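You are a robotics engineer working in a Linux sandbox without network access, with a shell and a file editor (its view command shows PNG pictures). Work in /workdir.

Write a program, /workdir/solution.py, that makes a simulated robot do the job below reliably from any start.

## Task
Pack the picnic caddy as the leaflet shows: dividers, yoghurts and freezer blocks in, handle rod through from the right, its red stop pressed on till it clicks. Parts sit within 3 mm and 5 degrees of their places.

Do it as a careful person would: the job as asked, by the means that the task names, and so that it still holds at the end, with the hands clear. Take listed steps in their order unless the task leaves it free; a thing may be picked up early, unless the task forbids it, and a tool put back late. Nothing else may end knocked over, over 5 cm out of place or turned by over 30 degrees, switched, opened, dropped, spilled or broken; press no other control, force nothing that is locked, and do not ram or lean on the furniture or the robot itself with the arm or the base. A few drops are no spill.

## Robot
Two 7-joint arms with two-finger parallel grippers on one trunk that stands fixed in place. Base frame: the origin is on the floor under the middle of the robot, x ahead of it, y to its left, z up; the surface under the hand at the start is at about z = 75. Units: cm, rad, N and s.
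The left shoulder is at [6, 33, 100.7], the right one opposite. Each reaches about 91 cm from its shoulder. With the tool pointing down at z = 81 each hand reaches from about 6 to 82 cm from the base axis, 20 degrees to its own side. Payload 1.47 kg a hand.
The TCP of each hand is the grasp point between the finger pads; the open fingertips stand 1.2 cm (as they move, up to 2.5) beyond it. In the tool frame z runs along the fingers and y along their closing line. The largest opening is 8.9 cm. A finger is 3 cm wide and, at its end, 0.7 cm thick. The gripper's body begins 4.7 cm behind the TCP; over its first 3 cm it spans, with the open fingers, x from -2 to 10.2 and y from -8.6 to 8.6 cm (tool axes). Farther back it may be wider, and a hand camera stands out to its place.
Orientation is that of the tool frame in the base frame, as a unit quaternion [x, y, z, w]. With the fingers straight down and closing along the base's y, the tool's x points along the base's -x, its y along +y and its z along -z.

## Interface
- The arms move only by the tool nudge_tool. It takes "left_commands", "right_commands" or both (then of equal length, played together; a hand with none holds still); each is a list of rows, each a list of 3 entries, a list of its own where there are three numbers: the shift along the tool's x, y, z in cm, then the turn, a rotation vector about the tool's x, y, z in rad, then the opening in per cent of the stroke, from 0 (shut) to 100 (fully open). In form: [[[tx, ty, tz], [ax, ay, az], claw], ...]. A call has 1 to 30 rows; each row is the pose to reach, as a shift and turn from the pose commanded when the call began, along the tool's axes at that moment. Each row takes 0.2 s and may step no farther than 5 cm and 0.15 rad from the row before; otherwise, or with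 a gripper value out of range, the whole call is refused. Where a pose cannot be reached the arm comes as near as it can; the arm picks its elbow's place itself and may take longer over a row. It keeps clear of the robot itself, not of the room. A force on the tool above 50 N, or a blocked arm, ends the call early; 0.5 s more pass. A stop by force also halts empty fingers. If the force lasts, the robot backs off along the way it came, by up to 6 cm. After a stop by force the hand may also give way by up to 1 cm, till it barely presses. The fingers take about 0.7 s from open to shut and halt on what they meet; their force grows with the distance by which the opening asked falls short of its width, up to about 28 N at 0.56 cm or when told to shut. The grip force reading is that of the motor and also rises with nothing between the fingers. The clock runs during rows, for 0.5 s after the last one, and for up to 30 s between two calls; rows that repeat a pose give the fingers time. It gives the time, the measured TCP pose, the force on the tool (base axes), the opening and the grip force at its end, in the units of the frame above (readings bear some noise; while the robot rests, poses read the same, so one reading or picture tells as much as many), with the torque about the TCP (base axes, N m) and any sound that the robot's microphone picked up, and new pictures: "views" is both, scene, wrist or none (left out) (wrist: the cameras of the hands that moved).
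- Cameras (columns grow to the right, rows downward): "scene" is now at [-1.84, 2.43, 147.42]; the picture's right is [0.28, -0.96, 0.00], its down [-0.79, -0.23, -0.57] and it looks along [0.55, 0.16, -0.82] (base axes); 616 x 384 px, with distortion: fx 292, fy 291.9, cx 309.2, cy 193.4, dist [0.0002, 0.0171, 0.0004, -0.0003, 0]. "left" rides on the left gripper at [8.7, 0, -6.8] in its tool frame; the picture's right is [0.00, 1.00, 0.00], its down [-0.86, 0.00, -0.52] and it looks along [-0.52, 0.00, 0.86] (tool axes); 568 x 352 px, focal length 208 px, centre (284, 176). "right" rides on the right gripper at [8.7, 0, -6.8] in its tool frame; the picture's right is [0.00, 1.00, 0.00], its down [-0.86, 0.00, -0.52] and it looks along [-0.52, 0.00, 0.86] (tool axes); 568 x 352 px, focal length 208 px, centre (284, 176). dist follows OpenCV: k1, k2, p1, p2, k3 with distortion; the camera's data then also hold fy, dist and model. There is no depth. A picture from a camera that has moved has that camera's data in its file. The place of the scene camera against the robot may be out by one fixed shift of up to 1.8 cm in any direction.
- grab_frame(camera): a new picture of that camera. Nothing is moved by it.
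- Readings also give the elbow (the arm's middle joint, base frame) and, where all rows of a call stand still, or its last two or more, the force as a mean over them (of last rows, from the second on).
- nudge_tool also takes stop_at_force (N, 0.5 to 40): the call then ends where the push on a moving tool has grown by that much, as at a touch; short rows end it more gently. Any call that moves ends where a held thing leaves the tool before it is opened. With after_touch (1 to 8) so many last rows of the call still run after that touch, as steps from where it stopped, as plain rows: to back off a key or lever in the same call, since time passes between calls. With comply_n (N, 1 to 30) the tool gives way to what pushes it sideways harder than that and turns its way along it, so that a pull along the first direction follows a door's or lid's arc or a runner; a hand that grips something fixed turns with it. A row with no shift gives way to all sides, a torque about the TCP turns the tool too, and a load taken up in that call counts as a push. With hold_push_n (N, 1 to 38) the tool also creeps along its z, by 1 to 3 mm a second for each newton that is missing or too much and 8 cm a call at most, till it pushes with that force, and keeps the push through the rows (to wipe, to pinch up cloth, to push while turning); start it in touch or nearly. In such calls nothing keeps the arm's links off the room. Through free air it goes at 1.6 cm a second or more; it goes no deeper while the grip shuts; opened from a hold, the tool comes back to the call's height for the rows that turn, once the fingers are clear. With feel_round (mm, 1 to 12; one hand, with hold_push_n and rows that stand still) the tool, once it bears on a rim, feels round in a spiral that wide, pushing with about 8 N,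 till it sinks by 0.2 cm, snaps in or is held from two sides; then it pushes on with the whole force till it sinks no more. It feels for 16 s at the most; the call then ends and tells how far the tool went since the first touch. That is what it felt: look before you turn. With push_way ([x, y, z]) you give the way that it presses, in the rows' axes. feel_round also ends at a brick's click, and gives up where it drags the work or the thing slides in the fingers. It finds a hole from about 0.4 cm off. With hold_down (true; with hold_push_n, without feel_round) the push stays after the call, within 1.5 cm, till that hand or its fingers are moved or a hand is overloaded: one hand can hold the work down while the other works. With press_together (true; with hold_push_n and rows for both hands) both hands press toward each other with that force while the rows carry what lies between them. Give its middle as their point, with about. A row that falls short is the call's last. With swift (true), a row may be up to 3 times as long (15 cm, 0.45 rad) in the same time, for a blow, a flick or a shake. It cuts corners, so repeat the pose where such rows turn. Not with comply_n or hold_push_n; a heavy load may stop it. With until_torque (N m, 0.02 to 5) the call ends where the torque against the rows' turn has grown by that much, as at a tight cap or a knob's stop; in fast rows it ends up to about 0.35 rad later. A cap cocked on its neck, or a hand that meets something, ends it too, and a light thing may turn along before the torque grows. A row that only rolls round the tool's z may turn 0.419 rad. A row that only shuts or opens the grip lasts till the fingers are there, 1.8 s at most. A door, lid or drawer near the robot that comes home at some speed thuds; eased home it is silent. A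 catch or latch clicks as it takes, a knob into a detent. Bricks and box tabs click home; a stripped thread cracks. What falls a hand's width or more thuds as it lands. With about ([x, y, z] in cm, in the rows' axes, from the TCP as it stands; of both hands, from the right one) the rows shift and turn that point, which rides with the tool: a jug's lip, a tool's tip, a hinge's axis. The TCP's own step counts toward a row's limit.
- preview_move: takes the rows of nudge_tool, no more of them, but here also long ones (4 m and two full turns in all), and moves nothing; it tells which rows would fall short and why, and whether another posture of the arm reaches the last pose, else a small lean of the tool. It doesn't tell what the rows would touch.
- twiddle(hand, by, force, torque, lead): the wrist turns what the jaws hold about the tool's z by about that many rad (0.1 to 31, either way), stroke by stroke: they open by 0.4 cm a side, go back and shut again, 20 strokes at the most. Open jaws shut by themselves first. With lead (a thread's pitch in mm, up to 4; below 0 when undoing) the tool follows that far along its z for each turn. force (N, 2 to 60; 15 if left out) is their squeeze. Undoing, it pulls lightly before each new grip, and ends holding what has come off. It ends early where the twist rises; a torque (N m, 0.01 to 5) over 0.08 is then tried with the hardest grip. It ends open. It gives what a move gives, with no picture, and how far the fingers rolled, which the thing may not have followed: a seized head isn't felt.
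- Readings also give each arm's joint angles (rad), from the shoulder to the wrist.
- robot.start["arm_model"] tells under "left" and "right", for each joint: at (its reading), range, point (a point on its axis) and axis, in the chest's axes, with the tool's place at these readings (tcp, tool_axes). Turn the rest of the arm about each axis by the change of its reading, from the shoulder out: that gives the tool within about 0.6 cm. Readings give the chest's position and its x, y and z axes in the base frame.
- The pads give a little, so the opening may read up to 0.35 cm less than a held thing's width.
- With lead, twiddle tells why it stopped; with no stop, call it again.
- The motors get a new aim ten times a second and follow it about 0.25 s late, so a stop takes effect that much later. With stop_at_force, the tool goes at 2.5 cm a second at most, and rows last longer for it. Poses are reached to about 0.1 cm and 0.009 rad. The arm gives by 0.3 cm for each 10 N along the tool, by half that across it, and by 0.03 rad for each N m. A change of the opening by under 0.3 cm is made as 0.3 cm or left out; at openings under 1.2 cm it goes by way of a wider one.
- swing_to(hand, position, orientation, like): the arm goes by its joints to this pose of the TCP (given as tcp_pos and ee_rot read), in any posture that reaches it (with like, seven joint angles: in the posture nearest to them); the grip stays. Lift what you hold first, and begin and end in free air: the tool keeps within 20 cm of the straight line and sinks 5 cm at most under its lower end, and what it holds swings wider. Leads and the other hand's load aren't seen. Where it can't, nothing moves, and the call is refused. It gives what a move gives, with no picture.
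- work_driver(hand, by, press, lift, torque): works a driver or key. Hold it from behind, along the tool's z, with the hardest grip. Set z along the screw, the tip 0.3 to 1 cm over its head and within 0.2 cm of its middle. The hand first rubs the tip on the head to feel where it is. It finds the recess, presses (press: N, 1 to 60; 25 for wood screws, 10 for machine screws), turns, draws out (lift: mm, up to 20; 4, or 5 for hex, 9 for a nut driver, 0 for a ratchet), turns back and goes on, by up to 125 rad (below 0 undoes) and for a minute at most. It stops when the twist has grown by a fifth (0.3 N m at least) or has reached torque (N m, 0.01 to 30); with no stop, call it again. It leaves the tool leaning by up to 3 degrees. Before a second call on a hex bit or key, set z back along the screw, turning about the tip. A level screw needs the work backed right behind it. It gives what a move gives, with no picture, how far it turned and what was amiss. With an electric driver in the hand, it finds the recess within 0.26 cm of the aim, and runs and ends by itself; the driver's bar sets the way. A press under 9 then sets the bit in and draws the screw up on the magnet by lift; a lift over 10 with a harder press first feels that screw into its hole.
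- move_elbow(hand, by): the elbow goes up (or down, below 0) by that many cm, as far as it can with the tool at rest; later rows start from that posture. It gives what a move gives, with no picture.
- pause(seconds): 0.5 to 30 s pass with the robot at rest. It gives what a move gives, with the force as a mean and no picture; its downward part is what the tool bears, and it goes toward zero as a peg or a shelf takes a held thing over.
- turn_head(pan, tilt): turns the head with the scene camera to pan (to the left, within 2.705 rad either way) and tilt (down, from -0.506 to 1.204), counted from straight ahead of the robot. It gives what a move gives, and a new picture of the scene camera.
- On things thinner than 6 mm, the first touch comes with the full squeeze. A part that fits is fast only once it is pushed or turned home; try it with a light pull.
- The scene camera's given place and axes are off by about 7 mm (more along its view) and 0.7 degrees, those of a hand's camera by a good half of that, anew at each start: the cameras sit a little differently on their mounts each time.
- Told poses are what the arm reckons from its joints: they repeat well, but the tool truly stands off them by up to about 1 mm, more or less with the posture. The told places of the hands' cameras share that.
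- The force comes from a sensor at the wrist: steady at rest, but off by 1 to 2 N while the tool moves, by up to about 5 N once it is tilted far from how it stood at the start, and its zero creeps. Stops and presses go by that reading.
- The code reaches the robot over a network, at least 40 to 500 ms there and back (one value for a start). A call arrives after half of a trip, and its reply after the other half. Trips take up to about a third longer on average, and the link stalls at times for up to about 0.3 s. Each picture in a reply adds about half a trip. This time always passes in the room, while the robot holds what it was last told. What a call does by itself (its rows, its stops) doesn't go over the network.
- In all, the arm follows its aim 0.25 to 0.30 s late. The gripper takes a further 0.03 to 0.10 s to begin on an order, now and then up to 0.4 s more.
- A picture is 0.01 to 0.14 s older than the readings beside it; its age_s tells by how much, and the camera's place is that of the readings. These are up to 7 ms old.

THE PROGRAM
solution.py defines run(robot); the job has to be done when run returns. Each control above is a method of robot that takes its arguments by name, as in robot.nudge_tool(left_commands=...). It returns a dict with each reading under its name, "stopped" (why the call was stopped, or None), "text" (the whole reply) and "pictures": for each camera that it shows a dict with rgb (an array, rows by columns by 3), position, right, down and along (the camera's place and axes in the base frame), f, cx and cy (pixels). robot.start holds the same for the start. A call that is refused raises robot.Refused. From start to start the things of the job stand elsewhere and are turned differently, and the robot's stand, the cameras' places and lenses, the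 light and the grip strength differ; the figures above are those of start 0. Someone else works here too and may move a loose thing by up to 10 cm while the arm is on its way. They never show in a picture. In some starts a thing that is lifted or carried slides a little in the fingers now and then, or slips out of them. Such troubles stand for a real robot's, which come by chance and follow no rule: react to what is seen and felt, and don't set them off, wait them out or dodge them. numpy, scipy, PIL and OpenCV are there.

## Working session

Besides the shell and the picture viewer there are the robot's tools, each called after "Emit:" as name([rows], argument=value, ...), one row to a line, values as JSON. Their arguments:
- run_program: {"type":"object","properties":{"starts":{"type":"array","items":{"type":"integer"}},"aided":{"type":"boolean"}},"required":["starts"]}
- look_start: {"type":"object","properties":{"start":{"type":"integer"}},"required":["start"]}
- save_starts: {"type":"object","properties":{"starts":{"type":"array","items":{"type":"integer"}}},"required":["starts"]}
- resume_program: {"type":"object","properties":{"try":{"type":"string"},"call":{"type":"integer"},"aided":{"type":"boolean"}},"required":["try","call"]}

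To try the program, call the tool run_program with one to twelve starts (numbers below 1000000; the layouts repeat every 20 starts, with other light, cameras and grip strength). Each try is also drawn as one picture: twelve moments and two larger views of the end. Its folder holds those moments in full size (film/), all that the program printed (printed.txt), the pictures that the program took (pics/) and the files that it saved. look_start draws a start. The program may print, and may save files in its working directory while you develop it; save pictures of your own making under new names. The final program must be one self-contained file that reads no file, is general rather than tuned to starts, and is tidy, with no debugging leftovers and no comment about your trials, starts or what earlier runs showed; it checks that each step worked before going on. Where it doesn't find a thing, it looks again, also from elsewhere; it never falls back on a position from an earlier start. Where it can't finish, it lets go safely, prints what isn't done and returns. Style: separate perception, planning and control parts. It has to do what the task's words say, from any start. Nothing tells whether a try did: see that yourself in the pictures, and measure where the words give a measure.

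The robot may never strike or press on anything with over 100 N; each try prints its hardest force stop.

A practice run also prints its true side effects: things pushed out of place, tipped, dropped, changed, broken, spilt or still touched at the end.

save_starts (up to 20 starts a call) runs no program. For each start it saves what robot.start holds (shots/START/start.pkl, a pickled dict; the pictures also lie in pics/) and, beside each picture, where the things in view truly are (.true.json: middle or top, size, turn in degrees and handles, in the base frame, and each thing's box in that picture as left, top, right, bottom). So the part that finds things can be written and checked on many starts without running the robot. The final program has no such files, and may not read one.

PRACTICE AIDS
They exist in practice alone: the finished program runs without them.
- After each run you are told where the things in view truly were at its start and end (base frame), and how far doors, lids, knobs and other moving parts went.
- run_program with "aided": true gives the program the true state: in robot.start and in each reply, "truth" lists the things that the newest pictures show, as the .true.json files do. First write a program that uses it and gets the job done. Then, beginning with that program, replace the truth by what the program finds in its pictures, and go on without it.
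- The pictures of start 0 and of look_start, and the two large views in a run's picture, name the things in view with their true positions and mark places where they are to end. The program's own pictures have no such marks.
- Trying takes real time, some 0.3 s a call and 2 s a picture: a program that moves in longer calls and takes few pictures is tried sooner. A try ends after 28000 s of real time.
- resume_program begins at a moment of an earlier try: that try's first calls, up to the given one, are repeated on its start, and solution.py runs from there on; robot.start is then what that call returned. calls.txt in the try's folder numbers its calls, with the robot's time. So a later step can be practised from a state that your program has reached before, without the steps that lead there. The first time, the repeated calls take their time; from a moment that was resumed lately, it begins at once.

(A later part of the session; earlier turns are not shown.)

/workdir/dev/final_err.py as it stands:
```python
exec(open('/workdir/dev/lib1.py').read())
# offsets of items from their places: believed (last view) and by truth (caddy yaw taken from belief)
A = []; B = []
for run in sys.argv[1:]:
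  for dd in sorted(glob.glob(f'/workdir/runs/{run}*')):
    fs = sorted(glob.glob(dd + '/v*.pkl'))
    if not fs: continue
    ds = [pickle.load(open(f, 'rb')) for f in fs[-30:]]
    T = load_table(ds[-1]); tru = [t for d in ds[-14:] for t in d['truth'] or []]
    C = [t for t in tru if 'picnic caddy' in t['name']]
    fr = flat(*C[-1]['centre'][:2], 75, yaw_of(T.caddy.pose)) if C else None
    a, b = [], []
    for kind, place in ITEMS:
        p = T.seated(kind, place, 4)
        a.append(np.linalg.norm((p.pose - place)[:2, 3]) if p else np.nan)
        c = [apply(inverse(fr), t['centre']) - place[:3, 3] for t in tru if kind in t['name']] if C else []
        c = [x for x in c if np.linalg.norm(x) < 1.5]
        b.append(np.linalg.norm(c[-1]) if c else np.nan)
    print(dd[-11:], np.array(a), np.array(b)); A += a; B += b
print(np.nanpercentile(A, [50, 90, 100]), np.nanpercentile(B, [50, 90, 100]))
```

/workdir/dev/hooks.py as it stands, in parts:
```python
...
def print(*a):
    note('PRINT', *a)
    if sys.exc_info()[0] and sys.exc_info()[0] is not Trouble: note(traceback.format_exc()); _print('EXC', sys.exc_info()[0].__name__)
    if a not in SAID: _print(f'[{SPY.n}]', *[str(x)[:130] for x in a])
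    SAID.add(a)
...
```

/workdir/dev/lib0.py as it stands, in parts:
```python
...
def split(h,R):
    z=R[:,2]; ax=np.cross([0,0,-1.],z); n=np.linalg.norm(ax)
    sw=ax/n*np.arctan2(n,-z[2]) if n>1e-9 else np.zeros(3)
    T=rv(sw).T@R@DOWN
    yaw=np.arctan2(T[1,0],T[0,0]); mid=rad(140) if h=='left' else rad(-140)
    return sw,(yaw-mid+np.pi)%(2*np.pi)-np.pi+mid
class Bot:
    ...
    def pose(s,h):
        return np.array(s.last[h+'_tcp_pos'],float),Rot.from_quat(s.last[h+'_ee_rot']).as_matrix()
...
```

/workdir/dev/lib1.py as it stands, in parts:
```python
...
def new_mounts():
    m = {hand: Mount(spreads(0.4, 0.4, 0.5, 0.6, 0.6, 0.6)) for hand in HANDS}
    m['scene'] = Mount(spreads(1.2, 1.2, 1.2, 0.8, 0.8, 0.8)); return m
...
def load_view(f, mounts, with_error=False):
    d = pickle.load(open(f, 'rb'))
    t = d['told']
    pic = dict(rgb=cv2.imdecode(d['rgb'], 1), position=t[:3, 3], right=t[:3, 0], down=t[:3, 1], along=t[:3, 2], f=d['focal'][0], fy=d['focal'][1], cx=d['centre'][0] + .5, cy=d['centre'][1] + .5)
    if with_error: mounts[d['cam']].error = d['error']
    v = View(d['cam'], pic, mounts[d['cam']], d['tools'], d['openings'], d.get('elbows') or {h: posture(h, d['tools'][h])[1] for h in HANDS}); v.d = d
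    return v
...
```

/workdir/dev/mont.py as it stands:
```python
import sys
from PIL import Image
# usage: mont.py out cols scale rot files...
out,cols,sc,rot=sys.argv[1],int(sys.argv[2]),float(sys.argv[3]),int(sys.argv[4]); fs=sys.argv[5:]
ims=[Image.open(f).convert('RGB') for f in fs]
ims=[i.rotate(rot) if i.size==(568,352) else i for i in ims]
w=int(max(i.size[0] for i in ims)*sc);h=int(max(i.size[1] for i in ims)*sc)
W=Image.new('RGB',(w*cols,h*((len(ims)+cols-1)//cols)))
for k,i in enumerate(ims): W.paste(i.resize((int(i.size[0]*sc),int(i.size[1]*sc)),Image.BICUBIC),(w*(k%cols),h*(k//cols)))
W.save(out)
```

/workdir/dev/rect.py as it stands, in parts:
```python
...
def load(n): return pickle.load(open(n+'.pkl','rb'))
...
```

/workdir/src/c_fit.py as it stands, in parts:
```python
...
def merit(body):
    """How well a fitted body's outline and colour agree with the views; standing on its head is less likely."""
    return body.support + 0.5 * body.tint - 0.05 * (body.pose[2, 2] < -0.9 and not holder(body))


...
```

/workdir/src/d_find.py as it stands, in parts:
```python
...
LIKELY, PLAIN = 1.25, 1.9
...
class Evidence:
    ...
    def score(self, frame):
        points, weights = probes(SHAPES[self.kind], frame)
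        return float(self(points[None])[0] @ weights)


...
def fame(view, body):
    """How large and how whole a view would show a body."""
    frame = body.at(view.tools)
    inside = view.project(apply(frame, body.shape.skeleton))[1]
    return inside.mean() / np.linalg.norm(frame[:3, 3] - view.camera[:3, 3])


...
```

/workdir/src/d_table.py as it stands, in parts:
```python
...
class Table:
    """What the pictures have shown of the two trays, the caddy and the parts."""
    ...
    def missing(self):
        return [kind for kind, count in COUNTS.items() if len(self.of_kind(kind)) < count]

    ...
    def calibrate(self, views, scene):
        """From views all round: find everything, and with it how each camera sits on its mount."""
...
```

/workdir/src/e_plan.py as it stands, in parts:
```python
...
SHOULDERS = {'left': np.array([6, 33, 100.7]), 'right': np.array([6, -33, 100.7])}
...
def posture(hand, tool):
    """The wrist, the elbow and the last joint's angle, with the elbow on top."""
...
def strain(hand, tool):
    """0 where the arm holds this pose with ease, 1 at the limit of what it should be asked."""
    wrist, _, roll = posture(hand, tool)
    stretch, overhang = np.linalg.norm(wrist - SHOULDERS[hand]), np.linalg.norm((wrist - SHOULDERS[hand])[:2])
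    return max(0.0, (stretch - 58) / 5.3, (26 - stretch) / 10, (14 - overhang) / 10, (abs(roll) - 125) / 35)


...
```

Emit:
run_program(starts=[134,121,122,124,127,129], aided=true)

```text
start 134: the program ran to its end; ended at 1089 s after 455 calls; force stops 0; side effects: none; picture: runs/028_start134/film.png
truly, at the start (base frame, cm): wooden picnic caddy middle [39.8, 7.1, 82.8], turned -90.0 degrees; short divider middle [35.8, 44.9, 77.8], turned -87.0 degrees; short divider middle [36.4, 30.1, 77.8], turned -87.0 degrees; short divider middle [30.8, 44.7, 77.8], turned -87.0 degrees; long divider middle [40.9, 37.7, 77.8], turned -87.0 degrees; handle rod middle [25.7, 37.1, 77.0], turned -72.0 degrees; sealed grape yoghurt middle [38.2, -12.7, 80.3], turned -92.0 degrees; sealed grape yoghurt middle [38.0, -20.3, 80.3], turned -92.0 degrees; sealed grape yoghurt middle [37.7, -27.9, 80.3], turned -92.0 degrees; blue freezer block middle [37.5, -35.5, 80.2], turned -92.0 degrees; sealed orange yoghurt middle [29.0, -12.4, 80.3], turned -92.0 degrees; sealed orange yoghurt middle [28.8, -20.0, 80.3], turned -92.0 degrees; sealed orange yoghurt middle [28.5, -27.6, 80.3], turned -92.0 degrees; blue freezer block middle [28.3, -35.2, 80.2], turned -92.0 degrees; red end stop middle [31.1, 29.9, 76.3], turned -87.0 degrees; caddy leaflet middle [65.5, 5.5, 88.3], turned -90.0 degrees
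truly, at the end (base frame, cm): wooden picnic caddy middle [39.8, 7.1, 82.8], turned -90.0 degrees; short divider middle [39.8, 12.8, 78.1], turned 0.0 degrees; short divider middle [39.8, 7.0, 78.1], turned -180.0 degrees; short divider middle [39.8, 1.4, 78.1], turned 0.0 degrees; long divider middle [39.8, 7.0, 78.1], turned -90.0 degrees; handle rod middle [39.8, 6.9, 88.9], turned 0.0 degrees; sealed grape yoghurt middle [42.6, 15.5, 80.6], turned -90.0 degrees; sealed grape yoghurt middle [42.6, 4.3, 80.6], turned -90.0 degrees; sealed grape yoghurt middle [42.7, -1.4, 80.6], turned -90.0 degrees; blue freezer block middle [42.6, 9.9, 80.5], turned -90.0 degrees; sealed orange yoghurt middle [36.9, 15.5, 80.6], turned -90.0 degrees; sealed orange yoghurt middle [37.1, 9.8, 80.6], turned -90.0 degrees; sealed orange yoghurt middle [37.0, -1.4, 80.6], turned -83.0 degrees; blue freezer block middle [37.1, 4.3, 80.5], turned -88.0 degrees; red end stop middle [39.8, 20.1, 88.9], turned 0.0 degrees; mug middle [52.0, 44.5, 79.7], turned 110.0 degrees
[455] The caddy is packed.
calls 455 clock 1088

start 121: the program ran to its end; ended at 990 s after 462 calls; force stops 0; side effects: none; picture: runs/028_start121/film.png
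truly, at the start (base frame, cm): wooden picnic caddy middle [46.4, 20.5, 82.8], turned -86.0 degrees; short divider middle [42.6, 57.2, 77.8], turned -90.0 degrees; short divider middle [42.5, 42.4, 77.8], turned -90.0 degrees; short divider middle [37.6, 57.2, 77.8], turned -90.0 degrees; long divider middle [47.3, 49.7, 77.8], turned -90.0 degrees; handle rod middle [32.1, 49.9, 77.0], turned -75.0 degrees; sealed grape yoghurt middle [42.9, 0.2, 80.3], turned -90.0 degrees; sealed grape yoghurt middle [42.9, -7.4, 80.3], turned -90.0 degrees; sealed grape yoghurt middle [42.9, -15.0, 80.3], turned -90.0 degrees; blue freezer block middle [42.8, -22.6, 80.2], turned -90.0 degrees; sealed orange yoghurt middle [33.7, 0.3, 80.3], turned -90.0 degrees; sealed orange yoghurt middle [33.7, -7.3, 80.3], turned -90.0 degrees; sealed orange yoghurt middle [33.7, -14.9, 80.3], turned -90.0 degrees; blue freezer block middle [33.6, -22.5, 80.2], turned -90.0 degrees; red end stop middle [37.1, 42.4, 76.3], turned -90.0 degrees; right caddy tray middle [38.3, -11.1, 75.6], turned -90.0 degrees
truly, at the end (base frame, cm): wooden picnic caddy middle [46.5, 20.4, 82.8], turned -85.0 degrees; short divider middle [46.0, 26.1, 78.1], turned 5.0 degrees; short divider middle [46.5, 20.4, 78.1], turned -175.0 degrees; short divider middle [47.0, 14.8, 78.1], turned -175.0 degrees; long divider middle [46.5, 20.4, 78.1], turned -85.0 degrees; handle rod middle [46.5, 20.3, 88.9], turned 59.0 degrees; sealed grape yoghurt middle [49.5, 17.9, 80.6], turned -85.0 degrees; sealed grape yoghurt middle [48.7, 29.1, 80.6], turned -85.0 degrees; sealed grape yoghurt middle [50.0, 12.1, 80.6], turned -85.0 degrees; blue freezer block middle [43.9, 17.5, 80.5], turned -83.0 degrees; sealed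 orange yoghurt middle [43.0, 28.7, 80.6], turned -84.0 degrees; sealed orange yoghurt middle [43.5, 23.1, 80.6], turned -85.0 degrees; sealed orange yoghurt middle [44.4, 11.8, 80.6], turned -85.0 degrees; blue freezer block middle [49.1, 23.5, 80.5], turned -85.0 degrees; red end stop middle [45.4, 33.4, 88.9], turned 5.0 degrees; left caddy tray middle [39.4, 49.8, 75.9], turned -90.0 degrees
[462] The caddy is packed.
calls 462 clock 990

start 122: the program ran to its end; ended at 1051 s after 500 calls; force stops 0; side effects: none; picture: runs/028_start122/film.png
truly, at the start (base frame, cm): wooden picnic caddy middle [60.6, 10.0, 82.8], turned -88.0 degrees; short divider middle [56.7, 48.9, 77.8], turned -93.0 degrees; short divider middle [56.0, 34.1, 77.8], turned -93.0 degrees; short divider middle [51.7, 49.1, 77.8], turned -93.0 degrees; long divider middle [61.1, 41.3, 77.8], turned -93.0 degrees; handle rod middle [45.9, 42.0, 77.0], turned -77.0 degrees; sealed grape yoghurt middle [57.7, -10.9, 80.3], turned -87.0 degrees; sealed grape yoghurt middle [58.1, -18.5, 80.3], turned -87.0 degrees; sealed grape yoghurt middle [58.4, -26.1, 80.3], turned -87.0 degrees; blue freezer block middle [58.8, -33.7, 80.2], turned -87.0 degrees; sealed orange yoghurt middle [48.5, -11.4, 80.3], turned -87.0 degrees; sealed orange yoghurt middle [48.9, -19.0, 80.3], turned -87.0 degrees; sealed orange yoghurt middle [49.2, -26.6, 80.3], turned -87.0 degrees; blue freezer block middle [49.6, -34.2, 80.2], turned -87.0 degrees; red end stop middle [50.6, 34.3, 76.3], turned -93.0 degrees; left caddy tray middle [53.1, 41.6, 75.9], turned -93.0 degrees
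truly, at the end (base frame, cm): wooden picnic caddy middle [60.5, 10.1, 82.8], turned -89.0 degrees; short divider middle [60.5, 10.1, 78.1], turned 1.0 degrees; short divider middle [60.4, 15.8, 78.1], turned 1.0 degrees; short divider middle [60.6, 4.4, 78.1], turned 1.0 degrees; long divider middle [60.5, 10.1, 78.1], turned 91.0 degrees; handle rod middle [60.5, 10.0, 88.9], turned -179.0 degrees; sealed grape yoghurt middle [63.5, 1.7, 80.6], turned 70.0 degrees; sealed grape yoghurt middle [63.2, 18.6, 80.6], turned -89.0 degrees; sealed grape yoghurt middle [63.4, 7.3, 80.6], turned -89.0 degrees; blue freezer block middle [63.4, 13.1, 80.5], turned -88.0 degrees; sealed orange yoghurt middle [57.9, 1.6, 80.6], turned -88.0 degrees; sealed orange yoghurt middle [57.5, 18.6, 80.6], turned -93.0 degrees; sealed orange yoghurt middle [57.7, 13.0, 80.6], turned -89.0 degrees; blue freezer block middle [57.8, 7.3, 80.5], turned -88.0 degrees; red end stop middle [60.3, 23.2, 88.9], turned 1.0 degrees; left caddy tray middle [53.1, 41.6, 75.9], turned -93.0 degrees
[189] put in the grape yoghurt: the left hand fell short by 30.0 cm (out of reach)
[192] put in the grape yoghurt: the arms are in each other's way
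[205] put in the grape yoghurt: the left hand fell short by 18.9 cm (out of reach)
[279] put in the orange yoghurt: the orange yoghurt is not where it was
[500] The caddy is packed.
calls 500 clock 1051

start 124: the program ran to its end; ended at 1219 s after 573 calls; force stops 0; side effects: none; picture: runs/028_start124/film.png
truly, at the start (base frame, cm): wooden picnic caddy middle [58.8, 16.9, 82.8], turned -170.0 degrees; short divider middle [56.6, 64.2, 77.8], turned -89.0 degrees; short divider middle [57.0, 49.4, 77.8], turned -89.0 degrees; short divider middle [51.6, 64.1, 77.8], turned -89.0 degrees; long divider middle [61.6, 57.0, 77.8], turned -89.0 degrees; handle rod middle [46.4, 56.6, 77.0], turned -73.0 degrees; sealed grape yoghurt middle [59.1, 1.4, 80.3], turned -90.0 degrees; sealed grape yoghurt middle [59.1, -6.2, 80.3], turned -90.0 degrees; sealed grape yoghurt middle [59.1, -13.8, 80.3], turned -90.0 degrees; blue freezer block middle [59.1, -21.4, 80.2], turned -90.0 degrees; sealed orange yoghurt middle [49.9, 1.4, 80.3], turned -90.0 degrees; sealed orange yoghurt middle [49.9, -6.2, 80.3], turned -90.0 degrees; sealed orange yoghurt middle [49.9, -13.8, 80.3], turned -90.0 degrees; blue freezer block middle [49.9, -21.4, 80.2], turned -90.0 degrees; red end stop middle [51.6, 49.3, 76.3], turned -89.0 degrees; right caddy tray middle [54.5, -10.0, 75.6], turned -90.0 degrees
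truly, at the end (base frame, cm): wooden picnic caddy middle [59.0, 19.9, 82.8], turned -90.0 degrees; short divider middle [58.9, 19.9, 78.1], turned 0.0 degrees; short divider middle [58.9, 25.6, 78.1], turned 0.0 degrees; short divider middle [59.0, 14.2, 78.1], turned 0.0 degrees; long divider middle [58.9, 19.9, 78.1], turned 90.0 degrees; handle rod middle [59.0, 19.7, 88.9], turned -2.0 degrees; sealed grape yoghurt middle [61.9, 28.4, 80.6], turned -89.0 degrees; sealed grape yoghurt middle [61.9, 17.0, 80.6], turned -90.0 degrees; sealed grape yoghurt middle [61.9, 11.2, 80.6], turned -90.0 degrees; blue freezer block middle [56.1, 17.1, 80.5], turned -90.0 degrees; sealed orange yoghurt middle [56.1, 28.3, 80.6], turned -90.0 degrees; sealed orange yoghurt middle [56.2, 22.6, 80.6], turned -91.0 degrees; sealed orange yoghurt middle [56.2, 11.3, 80.6], turned -90.0 degrees; blue freezer block middle [61.9, 22.7, 80.5], turned -91.0 degrees; red end stop middle [58.9, 32.9, 88.9], turned 0.0 degrees; left caddy tray middle [53.5, 56.7, 75.9], turned -88.0 degrees
[247] put in the freezer block: the left hand fell short by 9.7 cm (out of reach)
[388] put in the orange yoghurt: the orange yoghurt is not between the fingers
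[406] put in the orange yoghurt: the orange yoghurt is not where it was
[573] The caddy is packed.
calls 573 clock 1219

start 127: the program ran to its end; ended at 1048 s after 418 calls; force stops 0; side effects: none; picture: runs/028_start127/film.png
truly, at the start (base frame, cm): wooden picnic caddy middle [59.6, 10.9, 82.8], turned -95.0 degrees; short divider middle [52.3, 48.3, 77.8], turned -89.0 degrees; short divider middle [52.6, 33.5, 77.8], turned -89.0 degrees; short divider middle [47.3, 48.2, 77.8], turned -89.0 degrees; long divider middle [57.2, 41.0, 77.8], turned -89.0 degrees; handle rod middle [42.0, 40.7, 77.0], turned -73.0 degrees; sealed grape yoghurt middle [53.5, -8.3, 80.3], turned -90.0 degrees; sealed grape yoghurt middle [53.5, -15.9, 80.3], turned -90.0 degrees; sealed grape yoghurt middle [53.5, -23.5, 80.3], turned -90.0 degrees; blue freezer block middle [53.5, -31.1, 80.2], turned -90.0 degrees; sealed orange yoghurt middle [44.3, -8.3, 80.3], turned -90.0 degrees; sealed orange yoghurt middle [44.3, -15.9, 80.3], turned -90.0 degrees; sealed orange yoghurt middle [44.3, -23.5, 80.3], turned -90.0 degrees; blue freezer block middle [44.3, -31.1, 80.2], turned -90.0 degrees; red end stop middle [47.2, 33.4, 76.3], turned -89.0 degrees; right caddy tray middle [48.9, -19.7, 75.6], turned -90.0 degrees
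truly, at the end (base frame, cm): wooden picnic caddy middle [59.5, 10.9, 82.8], turned -95.0 degrees; short divider middle [59.5, 10.9, 78.1], turned -5.0 degrees; short divider middle [60.1, 16.5, 78.1], turned -5.0 degrees; short divider middle [59.0, 5.2, 78.1], turned -5.0 degrees; long divider middle [59.5, 10.9, 78.1], turned 85.0 degrees; handle rod middle [59.5, 10.7, 88.9], turned 175.0 degrees; sealed grape yoghurt middle [63.2, 19.0, 80.6], turned -96.0 degrees; sealed grape yoghurt middle [62.1, 7.8, 80.6], turned -100.0 degrees; sealed grape yoghurt middle [61.5, 2.3, 80.6], turned -97.0 degrees; blue freezer block middle [56.5, 8.4, 80.5], turned -95.0 degrees; sealed orange yoghurt middle [57.5, 19.6, 80.6], turned -101.0 degrees; sealed orange yoghurt middle [57.1, 14.0, 80.6], turned -96.0 degrees; sealed orange yoghurt middle [56.0, 2.6, 80.6], turned -92.0 degrees; blue freezer block middle [62.8, 13.5, 80.5], turned -97.0 degrees; red end stop middle [60.8, 23.9, 88.9], turned -5.0 degrees; left caddy tray middle [49.2, 40.9, 75.9], turned -89.0 degrees
[418] The caddy is packed.
calls 418 clock 1047

start 129: the program ran to its end; ended at 860 s after 434 calls; force stops 0; side effects: none; picture: runs/028_start129/film.png
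truly, at the start (base frame, cm): wooden picnic caddy middle [53.8, 19.8, 82.8], turned -85.0 degrees; short divider middle [46.6, 57.2, 77.8], turned -89.0 degrees; short divider middle [46.9, 42.4, 77.8], turned -89.0 degrees; short divider middle [41.6, 57.1, 77.8], turned -89.0 degrees; long divider middle [51.6, 49.9, 77.8], turned -89.0 degrees; handle rod middle [36.4, 49.6, 77.0], turned -73.0 degrees; sealed grape yoghurt middle [48.9, 0.9, 80.3], turned -91.0 degrees; sealed grape yoghurt middle [48.8, -6.7, 80.3], turned -91.0 degrees; sealed grape yoghurt middle [48.8, -14.3, 80.3], turned -91.0 degrees; blue freezer block middle [48.7, -21.9, 80.2], turned -91.0 degrees; sealed orange yoghurt middle [39.7, 1.0, 80.3], turned -91.0 degrees; sealed orange yoghurt middle [39.6, -6.6, 80.3], turned -91.0 degrees; sealed orange yoghurt middle [39.6, -14.2, 80.3], turned -91.0 degrees; blue freezer block middle [39.5, -21.8, 80.2], turned -91.0 degrees; red end stop middle [41.5, 42.3, 76.3], turned -89.0 degrees; right caddy tray middle [44.2, -10.4, 75.6], turned -91.0 degrees
truly, at the end (base frame, cm): wooden picnic caddy middle [53.9, 20.0, 82.8], turned -85.0 degrees; short divider middle [53.9, 20.0, 78.1], turned 5.0 degrees; short divider middle [53.4, 25.7, 78.1], turned 5.0 degrees; short divider middle [54.4, 14.3, 78.1], turned 5.0 degrees; long divider middle [53.9, 20.0, 78.1], turned 95.0 degrees; handle rod middle [53.9, 19.8, 88.9], turned 5.0 degrees; sealed grape yoghurt middle [57.0, 17.3, 80.6], turned -86.0 degrees; sealed grape yoghurt middle [55.8, 28.6, 80.6], turned -85.0 degrees; sealed grape yoghurt middle [57.5, 11.7, 80.6], turned -85.0 degrees; blue freezer block middle [51.3, 17.0, 80.5], turned -85.0 degrees; sealed orange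 yoghurt middle [50.3, 28.1, 80.6], turned -86.0 degrees; sealed orange yoghurt middle [50.8, 22.6, 80.6], turned -86.0 degrees; sealed orange yoghurt middle [51.8, 11.2, 80.6], turned -86.0 degrees; blue freezer block middle [56.6, 23.1, 80.5], turned -86.0 degrees; red end stop middle [52.7, 33.0, 88.9], turned 5.0 degrees; left caddy tray middle [43.6, 49.8, 75.9], turned -89.0 degrees
[434] The caddy is packed.
calls 434 clock 860
```

```bash
cd /workdir; python dev/final_err.py 028 2>&1 | tail -7; cat runs/028_*/notes.txt | grep "  foot" | awk '{k=$4" "$5; n[k]++; for(i=0;i<4;i++){v=$(6+i+(i>1)); s[k,i]+=v; q[k,i]+=v*v}} END{for(k in n){printf "%s n=%d",k,n[k]; for(i=0;i<4;i++){m=s[k,i]/n[k]; printf "  %.3f±%.3f",m,sqrt(q[k,i]/n[k]-m*m)}; print ""}}'; awk '$1>=180 && $1<=215' runs/028_start122/log.txt | cut -c1-170; awk '$1>=180 && $1<=290' runs/028_start122/notes.txt | grep -v "see .*| .*|.*|\|feel\|foot" | cut -c1-250
```

```text
28_start121 [0.01 0.04 0.09 0.06 0.03 0.16 0.16 0.11] [0.07 0.07 0.03 0.05 0.03 0.09 0.05 0.12]
28_start122 [0.12 0.11 0.09 0.03 0.06 0.06 0.16 0.09] [0.16 0.1  0.07 0.01 0.07 0.03 0.14 0.07]
28_start124 [0.13 0.06 0.15 0.08 0.1  0.15 0.11 0.11] [0.16 0.08 0.23 0.18 0.19 0.17 0.14 0.12]
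28_start127 [0.12 0.08 0.08 0.06 0.14 0.04 0.11 0.13] [0.13 0.12 0.15 0.04 0.15 0.06 0.07 0.14]
28_start129 [0.12 0.07 0.16 0.08 0.03 0.16 0.06 0.07] [0.12 0.19 0.16 0.11 0.07 0.17 0.1  0.06]
28_start134 [0.05 0.16 0.1  0.09 0.08 0.14 0.19 0.07] [0.08 0.15 0.03 0.06 0.02 0.11 0.16 0.03]
[0.09 0.16 0.19] [0.1  0.17 0.23]
gr l n=16  0.009±0.056  0.005±0.051  0.011±0.051  0.001±0.039
or r n=4  -0.005±0.093  0.056±0.061  0.009±0.059  0.049±0.054
fr r n=9  0.021±0.031  0.001±0.047  0.016±0.024  0.001±0.051
gr r n=3  0.016±0.049  0.061±0.045  0.015±0.018  0.034±0.040
ca l n=1  -0.004±0.000  0.009±0.000  -0.003±0.000  -0.007±0.000
or l n=16  0.028±0.054  -0.042±0.047  0.030±0.035  -0.036±0.030
fr l n=5  0.018±0.045  -0.033±0.040  0.006±0.028  -0.028±0.029
180 nudge_tool 377.6 {} ('R', 17, [48.26, -35.06, 103.99], [5.7, -36.6, 130.2], -0.949, 4.83, [0.6, 0.2, 0.0]) 
181 nudge_tool 379.1 {} ('L', 2, [48.0, 49.97, 103.95], [7.9, 35.58, 130.3], -0.991, 6.21, [-0.2, -0.3, 0.3]) 
182 nudge_tool 383.8 {} ('L', 20, [57.68, -10.95, 94.89], [24.81, 16.3, 116.52], -0.667, 6.21, [-0.2, -0.4, 0.3]) 
183 nudge_tool 387.0 {'stop_at_force': 10} ('L', 7, [57.68, -10.9, 89.06], [24.79, 16.21, 116.52], -0.66, 6.21, [-0.3, -0.6, 0.1]) 
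185 nudge_tool 388.3 {} ('L', 2, [57.7, -10.92, 88.02], [24.9, 16.1, 116.31], -0.66, 6.21, [-0.2, -0.3, 0.2]) 
186 nudge_tool 390.8 {'stop_at_force': 7} ('L', 9, [57.71, -10.84, 84.5], [25.21, 15.91, 115.71], -0.668, 6.21, [-0.3, -0.5, 0.3]) 
187 nudge_tool 392.3 {} ('L', 2, [57.72, -10.84, 84.55], [25.21, 15.91, 115.71], -0.67, 4.43, [0.0, -0.5, 1.5]) 
188 nudge_tool 394.0 {} ('L', 5, [57.74, -10.8, 87.03], [24.99, 16.2, 116.19], -0.668, 4.43, [-0.4, -0.4, -1.1]) 
189 nudge_tool 396.3 {} ('L', 16, [57.65, -10.77, 100.51], [27.21, 14.99, 111.31], -0.654, 4.43, [-0.2, -0.5, -1.0]) 
205 nudge_tool 407.2 {} ('L', 20, [57.45, -10.6, 101.03], [26.71, 15.31, 112.81], -0.656, 4.43, [-0.3, -0.4, -1.0]) 
184 387   see l | grape yoghurt s0.95 d0.07/0.0 err[0.04 0.05 0.01] tilt 0
187 392   grip left grape yoghurt asked 4.15 got 4.43 7.8
189 396    ! nudge_tool left hand out of reach, approached as far as the arm can: row 4 (row 4: the arm is stretched; short by 1.3 cm and 0.0 rad) | heard: None
189 396 PRINT put in the grape yoghurt: the left hand fell short by 30.0 cm (out of reach)
189 396 RECOVER
192 396   see s+l+r | caddy s0.99 d0.05/0.0 err[0.04 0.05 0.11] tilt 0
192 396 FORGET stop [50.58 34.44 76.26]
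192 396 PRINT put in the grape yoghurt: the arms are in each other's way
192 396 RECOVER
195 396   see s+l+r | caddy s0.98 d0.01/0.0 err[0.04 0.05 0.11] tilt 0
195 396 PRINT put in the grape yoghurt: the arms are in each other's way
195 396 RECOVER
198 396   see s+l+r | caddy s0.98 d0.00/0.0 err[0.04 0.05 0.11] tilt 0
198 396 PRINT put in the grape yoghurt: the arms are in each other's way
198 396 RECOVER
201 396   see s+l+r | caddy s0.99 d0.00/0.0 err[0.04 0.04 0.11] tilt 0
201 396 PRINT put in the grape yoghurt: the arms are in each other's way
201 396 RECOVER
204 396   see s+l+r | caddy s0.99 d0.00/0.0 err[0.04 0.04 0.11] tilt 0
204 396 PRINT put in the grape yoghurt: the arms are in each other's way
204 396 STEP put in the grape yoghurt
205 407    ! nudge_tool left hand out of reach, approached as far as the arm can: row 1 (row 1: the arm is stretched; short by 0.8 cm and 0.0 rad) | heard: None
205 407 PRINT put in the grape yoghurt: the left hand fell short by 18.9 cm (out of reach)
205 407 RECOVER
208 407   see s+l+r | caddy s0.98 d0.01/0.0 err[0.03 0.05 0.11] tilt 0
208 407 PRINT put in the grape yoghurt: the arms are in each other's way
208 407 RECOVER
211 407   see s+l+r | caddy s0.98 d0.01/0.0 err[0.03 0.05 0.1 ] tilt 0
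211 407 PRINT put in the grape yoghurt: the arms are in each other's way
211 407 RECOVER
214 407   see s+l+r | caddy s0.98 d0.00/0.0 err[0.04 0.05 0.1 ] tilt 0
214 407 PRINT put in the grape yoghurt: the arms are in each other's way
214 407 RECOVER
217 407   see s+l+r | caddy s0.99 d0.00/0.0 err[0.04 0.05 0.1 ] tilt 0
217 407 PRINT put in the grape yoghurt: the arms are in each other's way
217 407 RECOVER
220 407   see s+l+r | caddy s1.00 d0.01/0.0 err[0.04 0.05 0.1 ] tilt 0
220 407 PRINT put in the grape yoghurt: the arms are in each other's way
220 407 STEP put in the grape yoghurt
223 425   see l | caddy s0.98 d0.03/0.2 err[0.02 0.07 0.1 ] tilt 0 | grape yoghurt@l s0.79 d0.09/0.5 err[ 0.01 -0.14  0.07] tilt 0
227 438   rest grape yoghurt in caddy [8.52 2.84 5.6 ] [-0. -0.  1.] 0.79
230 441   see l | caddy s0.93 d0.01/0.2 err[0.03 0.07 0.11] tilt 0 | grape yoghurt s0.96 d0.08/0.1 err[0.05 0.07 0.07] tilt 0
230 441 STEP put in the orange yoghurt
230 441   plan orange yoghurt 1.1 left [ 48.88 -18.99  80.33] tool z [-0. -0. -1.] grip [0.   0.   4.16] yaw 83 open 6.35 1.6s
235 453   see l | orange yoghurt s0.98 d0.02/0.1 err[-0.01  0.03  0.03] tilt 0
238 458   grip left orange yoghurt asked 4.32 got 4.64 17.8
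241 464   see l | caddy s1.00 d0.01/0.1 err[0.03 0.06 0.1 ] tilt 0 | orange yoghurt@l s0.92 d0.09/0.1 err[0.01 0.11 0.11] tilt 1
245 477   rest orange yoghurt in caddy [-8.52 -2.84  5.6 ] [-0.  0.  1.] 0.92
248 480   see l | caddy s0.95 d0.03/0.1 err[0.01 0.09 0.11] tilt 0 | orange yoghurt s0.95 d0.08/0.1 err[ 0.02 -0.01  0.07] tilt 0
248 480 STEP put in the orange yoghurt
248 480   plan orange yoghurt 1.88 right [ 49.24 -26.57  80.36] tool z [ 0.12  0.16 -0.98] grip [ 0.22 -0.18  4.13] yaw -127 open 6.35 7.8s
252 495   see r | orange yoghurt s0.93 d0.05/0.0 err[ 0.   -0.01  0.05] tilt 0
255 500   grip right orange yoghurt asked 4.32 got 4.64 18.7
259 510   see r | caddy s0.98 d0.09/0.1 err[-0.02  0.    0.11] tilt 0 | orange yoghurt@r s0.96 d0.06/0.5 err[-0.01 -0.06  0.07] tilt 1
262 520   rest orange yoghurt in caddy [-2.84 -2.84  5.6 ] [-0.  0.  1.] 0.96
265 523   see r | caddy s0.94 d0.02/0.1 err[-0.01  0.02  0.1 ] tilt 0 | orange yoghurt s0.95 d0.15/0.0 err[-0.01  0.02  0.06] tilt 0
265 523 STEP put in the orange yoghurt
273 541   see l+l+l+l | caddy s0.98 d0.04/0.1 err[ 0.02 -0.    0.09] tilt 0
273 541   rest orange yoghurt  [ 48.69 -16.11  78.21] [-0.04 -1.   -0.01] 0.7
273 541   rest stop  [50.58 34.38 76.29] [-0. -0.  1.] 0.84
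273 541   plan orange yoghurt 1.46 right [ 48.69 -16.11  78.21] tool z [ 0.    0.01 -1.  ] grip [-0.86  0.   -0.8 ] yaw -92 open 5.65 0.5s
273 541   plan orange yoghurt 1.46 right [ 48.69 -16.11  78.21] tool z [ 0.    0.01 -1.  ] grip [-0.86  0.   -0.8 ] yaw -92 open 5.65 0.5s
279 562   see r | orange yoghurt s0.43 d0.00/0.0 err[ 0.19 -4.71 -2.09] tilt 0
279 562 PRINT put in the orange yoghurt: the orange yoghurt is not where it was
279 562 RECOVER
283 564   see s+l+r | caddy s0.99 d0.09/0.1 err[-0.06  0.04  0.1 ] tilt 0
283 564 FORGET orange yoghurt [ 48.69 -16.11  78.21]
```

```bash
cd /workdir; awk '$1>=238 && $1<=256' runs/028_start124/log.txt | cut -c1-150; awk '($1>=236 && $1<=275) || ($1>=375 && $1<=440)' runs/028_start124/notes.txt | grep -v "see .*| .*|.*|\|foot" | cut -c1-230; python - <<'EOF'
exec(open('/workdir/dev/lib1.py').read())
v = pickle.load(open('/workdir/runs/028_start122/v0191.pkl','rb')); t = v['tools']['left']; print(strain('left', t), np.linalg.norm(posture('left', t)[0] - SHOULDERS['left']))
EOF
```

```text
239 nudge_tool 439.4 {} ('R', 16, [47.52, -17.2, 101.62], [9.2, -43.79, 128.29], 0.775, 8.88, [0.3, 0.7, 0.0]) 
240 move_elbow 440.8 {'hand': 'right', 'by': 3.195167455162135} ('R', 0, [47.53, -17.15, 101.6], [6.9, -38.59, 129.91], 0.588, 8.88, [0.1, 1.0, 0.0]) 
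241 nudge_tool 444.1 {} ('R', 13, [47.95, -35.02, 103.99], [6.01, -43.19, 128.72], -0.747, 8.88, [0.0, 0.8, -0.5]) 
242 move_elbow 445.6 {'hand': 'right', 'by': 2.771857612057431} ('R', 0, [47.97, -34.99, 103.98], [5.39, -38.31, 130.0], -0.894, 8.88, [0.1, 0.4, -0.3
243 nudge_tool 447.2 {} ('L', 4, [58.76, 16.76, 89.75], [23.6, 36.79, 124.4], 2.243, 1.28, [-0.6, 0.4, -0.8]) 
244 nudge_tool 448.8 {} ('L', 2, [58.75, 16.75, 89.73], [23.6, 36.79, 124.4], 2.243, 6.0, [-0.7, 0.4, -0.8]) 
245 nudge_tool 452.9 {} ('L', 16, [54.3, -2.28, 95.07], [28.41, 33.09, 120.28], 1.028, 6.0, [-0.3, 0.1, -1.3]) 
246 move_elbow 454.2 {'hand': 'left', 'by': 6.0628924727514715} ('L', 0, [54.28, -2.25, 95.08], [25.6, 30.59, 122.91], 0.906, 6.0, [-0.9, 0.1, -0.5]) 
247 nudge_tool 456.6 {} ('L', 16, [52.09, -11.87, 89.78], [34.29, 30.1, 109.5], 0.515, 6.0, [-0.7, 0.4, -1.2]) 
248 move_elbow 457.7 {'hand': 'left', 'by': 13.930907499683045} ('L', 0, [52.06, -11.86, 89.76], [34.09, 30.02, 110.09], 0.51, 6.0, [-0.3, 0.4, -0.8])
252 nudge_tool 464.4 {} ('L', 18, [49.49, 19.39, 95.4], [20.69, 52.6, 117.49], 1.82, 6.0, [-0.9, 0.5, -0.8]) 
253 move_elbow 466.2 {'hand': 'left', 'by': 13.755831344901807} ('L', 0, [49.56, 19.44, 95.36], [10.99, 35.9, 129.89], 1.208, 6.0, [-1.0, 0.0, -0.7]) 
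254 nudge_tool 471.2 {} ('L', 21, [46.44, 56.63, 98.94], [9.0, 37.4, 129.99], 2.337, 6.0, [-0.2, 0.4, -0.8]) 
256 nudge_tool 475.6 {} ('L', 16, [46.52, 56.63, 98.93], [15.62, 33.79, 128.81], 0.62, 6.0, [-0.5, 0.5, -0.7]) 
238 434   see l+r | caddy s0.99 d0.22/0.1 err[ 0.04 -0.06  0.16] tilt 0 | long divider s0.93 d0.00/0.0 err[ 0.04 -0.06  0.11] tilt 0
238 434 STEP put in the freezer block
238 434   plan freezer block 1.19 left [ 49.81 -21.54  80.26] tool z [-0.   -0.21 -0.98] grip [-0.29  0.    3.37] yaw 90 open 6.04 0.4s
247 457    ! nudge_tool left hand out of reach, approached as far as the arm can: row 8 (row 8: joint 1 at its end (1 is at the shoulder); short by 0.7 cm and 0.052 rad) | heard: None
247 457 PRINT put in the freezer block: the left hand fell short by 9.7 cm (out of reach)
247 457 RECOVER
251 458   see s+l+r | caddy s1.00 d0.02/0.1 err[ 0.04 -0.04  0.16] tilt 0
251 458 FORGET rod [46.46 56.61 76.95]
261 485   see l+l+l+l | caddy s0.97 d0.13/0.1 err[ 0.04 -0.16  0.14] tilt 0
261 485 FORGET orange yoghurt [49.89 -6.19 80.34]
261 485 FORGET orange yoghurt [ 49.88 -13.83  80.35]
261 485   rest orange yoghurt  [37.08 74.21 80.47] [-0.13  0.99  0.02] 0.58
261 485   rest orange yoghurt  [37.27 61.31 78.13] [-0.04  1.   -0.01] 0.47
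261 485   rest rod  [46.44 56.47 77.1 ] [ 0.02 -1.    0.  ] 0.98
261 485   plan freezer block 1.18 left [ 49.83 -21.44  80.25] tool z [-0.   -0.21 -0.98] grip [-0.29  0.    3.37] yaw 90 open 6.04 0.3s
265 512   see l | freezer block s0.95 d0.01/0.0 err[-0.06 -0.03  0.05] tilt 0
267 517   feel left 7 False short [ 0.05  0.02 -0.05] [-0.5  0.2 -0.9]
268 519   grip left freezer block asked 0 got 4.4 27.2
272 529   see l | caddy s0.97 d0.06/0.1 err[ 0.03 -0.1   0.14] tilt 0 | freezer block@l s0.93 d0.03/0.4 err[-0.05 -0.09  0.05] tilt 0
274 535   feel left 5 False short [ 0.05  0.02 -0.  ] [-0.9  0.1 -2.3]
275 539   feel left 4 True short [0.05 0.01 0.94] [-0.6  0.3 -0.5]
275 539   rest freezer block in caddy [-2.84  2.84  5.55] [0. 0. 1.] 0.93
375 776   see l | caddy s0.96 d0.05/0.1 err[ 0.05 -0.1   0.07] tilt 0 | orange yoghurt s0.98 d0.16/0.0 err[-0.02 -0.11  0.03] tilt 0
375 776 STEP put in the orange yoghurt
375 776   plan orange yoghurt 1.04 left [37.08 74.21 80.47] tool z [ 0.01  0.02 -1.  ] grip [-0.86  0.   -0.8 ] yaw -83 open 6.35 0.9s
375 776   plan orange yoghurt 1.04 left [37.08 74.21 80.47] tool z [ 0.01  0.02 -1.  ] grip [-0.86  0.   -0.8 ] yaw -83 open 6.35 0.9s
382 791   see l | orange yoghurt s0.63 d2.30/5.7 err[-19.99  43.83  -0.14] tilt 0
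384 796   feel left 7 False short [-0.07 -0.01 -0.03] [-0.3  0.  -0.4]
388 802 PRINT put in the orange yoghurt: the orange yoghurt is not between the fingers
388 802 RECOVER
392 803   see s+l+r | caddy s0.98 d0.11/0.2 err[-0.02 -0.01  0.07] tilt 0
392 803 FORGET orange yoghurt [36.11 72.13 80.46]
392 803 FORGET orange yoghurt [37.27 61.31 78.13]
401 825   see l+l+l+l | caddy s0.99 d0.28/0.2 err[ 0.02 -0.29  0.07] tilt 0
401 825   see l+l+l+l | stop s0.99 d0.20/0.0 err[ 0.01 -0.21 -0.03] tilt 0 | rod s0.97 d0.05/0.1 err[ 0.02 -0.15  0.08] tilt 90
401 825   rest orange yoghurt  [ 50.27 -20.63  78.55] [-0.11  0.99 -0.04] 0.97
401 825   rest orange yoghurt  [49.87 -8.81 78.  ] [ 0.09 -0.99  0.11] 0.9
401 825   plan orange yoghurt 1.05 right [ 50.27 -20.63  78.55] tool z [ 0.01 -0.04 -1.  ] grip [-0.86  0.   -0.8 ] yaw -84 open 6.35 0.8s
401 825   plan orange yoghurt 1.05 right [ 50.27 -20.63  78.55] tool z [ 0.01 -0.04 -1.  ] grip [-0.86  0.   -0.8 ] yaw -84 open 6.35 0.8s
406 842   see r | orange yoghurt s0.29 d0.00/0.0 err[ 0.37 -6.83 -1.75] tilt 0
406 842 PRINT put in the orange yoghurt: the orange yoghurt is not where it was
406 842 RECOVER
410 844   see s+l+r | caddy s0.99 d0.27/0.1 err[-0.04 -0.03  0.08] tilt 0
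410 844 FORGET orange yoghurt [ 50.27 -20.63  78.55]
410 844 FORGET orange yoghurt [49.87 -8.81 78.  ]
418 864   see r+r+r+r | caddy s0.92 d0.15/0.2 err[0.08 0.05 0.08] tilt 0
418 864   see r+r+r+r | stop s1.00 d0.30/0.0 err[ 0.06  0.23 -0.02] tilt 0 | rod s0.99 d0.14/0.1 err[ 0.08 -0.25  0.08] tilt 90
418 864   rest orange yoghurt  [ 49.89 -13.78  80.3 ] [ 0. -0.  1.] 0.99
418 864   rest orange yoghurt  [49.9  -6.14 80.25] [-0. -0.  1.] 0.79
418 864   plan orange yoghurt 0.96 left [49.9  -6.14 80.25] tool z [ 0.  0. -1.] grip [0.   0.   4.16] yaw 130 open 6.35 2.5s
424 889   see l | orange yoghurt s1.00 d0.10/0.1 err[-0.03 -0.03 -0.04] tilt 0
426 893   feel left 7 False short [0.01 0.   0.02] [-0.7 -0.2 -0.6]
427 895   grip left orange yoghurt asked 4.32 got 4.68 18.8
431 904   see l | caddy s1.00 d0.16/0.1 err[ 0.07 -0.1   0.08] tilt 0 | orange yoghurt@l s0.96 d0.06/0.4 err[-0.02  0.01  0.03] tilt 0
433 911   feel left 5 False short [ 0.04 -0.02 -0.06] [-0.7 -0.2 -1.6]
434 914   feel left 4 True short [ 0.02 -0.03  0.94] [-0.3 -0.4 -1.1]
434 914   rest orange yoghurt in caddy [-2.84 -2.84  5.6 ] [-0. -0.  1.] 0.96
437 918   see l | caddy s0.99 d0.02/0.1 err[ 0.06 -0.13  0.09] tilt 0 | orange yoghurt s1.00 d0.15/0.0 err[ 0.   -0.08  0.03] tilt 0
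437 918 STEP put in the orange yoghurt
437 918   plan orange yoghurt 1.57 left [ 49.89 -13.78  80.3 ] tool z [-0.  0. -1.] grip [-0.52 -0.3   4.16] yaw 120 open 6.35 2.3s
440 926   see l | orange yoghurt s0.99 d0.06/0.0 err[-0.02 -0.04  0.01] tilt 0
1.3038141180996994 64.9102148259284
```

```bash
cd /workdir; grep calibrated runs/028_start122/notes.txt | cut -c1-120; grep -h calibrated runs/02[78]*/notes.txt | cut -c1-60; grep -h "out of reach" runs/0[12]*/notes.txt | grep "!" | sed 's/.*nudge_tool//' | cut -c1-150 | sed 's/row [0-9]*//g; s/short by.*//' | sort | uniq -c; sed -n 244,250p runs/028_start124/calls.txt | cut -c1-200; python - <<'EOF'
import pickle, numpy as np
np.set_printoptions(precision=2, suppress=True)
s = pickle.load(open('/workdir/shots/4/start.pkl','rb'))
for h in ('left','right'):
    m = s['arm_model'][h]
    print(h, {k: v for k, v in m.items() if k != 'joints'} if isinstance(m, dict) else '')
    for j in m['joints']: print('  ', j)
EOF
```

```text
24 47 calibrated ['orange yoghurt'] caddy [60.6   9.99] -88 | caddy err[ 0.   -0.01  0.08] tilt 0 | orange err[ 0.01 -0.
25 44 calibrated [] caddy [45.4  17.91] 130 | caddy err[-0.1
24 45 calibrated [] caddy [52.59 18.55] -101 | caddy err[-0.
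25 46 calibrated [] caddy [48.97  0.04] -95 | caddy err[-0.0
25 52 calibrated [] caddy [55.71  1.07] -86 | caddy err[ 0.0
24 50 calibrated [] caddy [51.54 26.62] -81 | caddy err[-0.0
27 50 calibrated [] caddy [39.85  7.17] -90 | caddy err[0.05
25 45 calibrated [] caddy [40.94 15.47] 95 | caddy err[0.04 
24 53 calibrated [] caddy [55.84 15.07] -70 | caddy err[ 0.0
25 48 calibrated [] caddy [46.39 20.45] -86 | caddy err[-0.0
24 47 calibrated ['orange yoghurt'] caddy [60.6   9.99] -88 
26 52 calibrated [] caddy [58.84 16.94] -170 | caddy err[0.0
25 56 calibrated [] caddy [59.62 10.96] -95 | caddy err[0.02
25 46 calibrated [] caddy [53.82 19.79] -86 | caddy err[ 0.0
26 54 calibrated [] caddy [39.77  7.16] -90 | caddy err[-0.0
      1  left hand out of reach, approached as far as the arm can:  (: joint 1 at its end (1 is at the shoulder); 
     10  left hand out of reach, approached as far as the arm can:  (: the arm is stretched; 
      1  right hand out of reach, approached as far as the arm can:  (: the arm is stretched; 
244 448.8 s nudge_tool
245 452.9 s nudge_tool
246 454.2 s move_elbow
247 456.6 s nudge_tool
248 457.7 s move_elbow
249 457.9 s grab_frame
250 458.3 s grab_frame
left {'at': [-1.18281, -0.26546, 0.21939, 2.15409, 0.05969, 1.24791, 2.15182], 'range': [[-3.05433, 3.05433], [-2.02458, 2.05949], [-3.05433, 3.05433], [-0.05236, 3.15905], [-3.05433, 3.05433], [-1.65806, 3.10669], [-3.05433, 3.05433]], 'point': [[6.0, 33.0, 0.0], [6.0, 33.0, 0.0], [3.09, 25.89, 28.27], [6.02, 30.03, 29.62], [25.58, 58.98, 26.07], [25.58, 58.98, 26.07], [29.74, 65.33, 16.36]], 'axis': [[0.0, 0.0, -1.0], [-0.9257, 0.3783, 0.0], [0.0992, 0.2428, -0.965], [-0.824, 0.5637, 0.0571], [-0.5203, -0.7927, 0.3178], [-0.8359, 0.5488, 0.0005], [0.0007, 0.0002, 1.0]], 'slides': [False, False,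 False, False, False, False, False], 'tcp': [29.73, 65.33, 1.38], 'tool_axes': [[-1.0, -0.0001, 0.0007], [-0.0001, 1.0, -0.0002], [-0.0007, -0.0002, -1.0]]}Traceback (most recent call last):
  File "<stdin>", line 7, in <module>
KeyError: 'joints'
```

```bash
cd /workdir; ls runs/028_start122/v00[0-2]*; cat > dev/k11.py <<'EOF'
# replay a survey: k11.py run
exec(open('/workdir/dev/lib1.py').read())
for run in sys.argv[1:]:
    M = new_mounts(); T = Table(); T.mounts = M
    n = int([l for l in open(f'/workdir/runs/{run}/notes.txt') if 'calibrated' in l][0].split()[0])
    V = [load_view(f, M) for f in sorted(glob.glob(f'/workdir/runs/{run}/v*.pkl')) if int(f[-8:-4]) <= n][3:]
    for v in V: v.mount.gains = v.d['gains']
    _c = choose
    def choose(ev, bodies, known, count, least):
        if least == LIKELY and len(sys.argv) == 2:
            for b in bodies: print('   ', b.kind, b.pose[:3, 3], 's %.2f t %.2f ev %.2f total %.2f' % (b.support, b.tint, ev.score(b.pose), merit(b) + ev.score(b.pose)), 'fame %.0f' % (1 / max(fame(v, b) for v in V[:-1])))
        return _c(ev, bodies, known, count, least)
    T.calibrate(V[:-1], V[-1]); choose = _c
    print(run, T.missing(), 'far %.0f' % max(1 / max(fame(v, b) for v in V[:-1]) for b in T.parts), flush=True)
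EOF
export OMP_NUM_THREADS=1 OPENBLAS_NUM_THREADS=1; python dev/k11.py 028_start122 | grep "orange\|start"; python dev/mont.py /tmp/m.png 2 0.6 0 $(ls runs/028_start122/o00[01]* | head -4)
```

```text
runs/028_start122/v0001.pkl
runs/028_start122/v0002.pkl
runs/028_start122/v0003.pkl
runs/028_start122/v0005.pkl
runs/028_start122/v0007.pkl
runs/028_start122/v0009.pkl
runs/028_start122/v0011.pkl
runs/028_start122/v0015.pkl
runs/028_start122/v0017.pkl
runs/028_start122/v0019.pkl
runs/028_start122/v0021.pkl
runs/028_start122/v0024.pkl
runs/028_start122/v0028.pkl
    orange yoghurt [ 49.18 -26.64  80.33] s 0.97 t 0.43 ev 0.50 total 1.69 fame 26
    orange yoghurt [40.8  27.09 79.92] s 0.31 t 0.61 ev 0.34 total 0.96 fame 33
    orange yoghurt [ 48.82 -18.99  80.35] s 0.93 t 0.42 ev 0.34 total 1.49 fame 24
    orange yoghurt [40.06 40.01 79.9 ] s 0.15 t 0.77 ev 0.32 total 0.86 fame 29
    orange yoghurt [39.22 35.34 79.88] s 0.21 t 0.62 ev 0.31 total 0.83 fame 34
    orange yoghurt [40.34 26.87 79.91] s 0.35 t 0.62 ev 0.36 total 1.02 fame 34
    orange yoghurt [39.02 35.26 79.89] s 0.22 t 0.63 ev 0.33 total 0.86 fame 35
    orange yoghurt [40.17 39.69 79.9 ] s 0.21 t 0.75 ev 0.32 total 0.91 fame 32
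028_start122 ['orange yoghurt'] far 36
```

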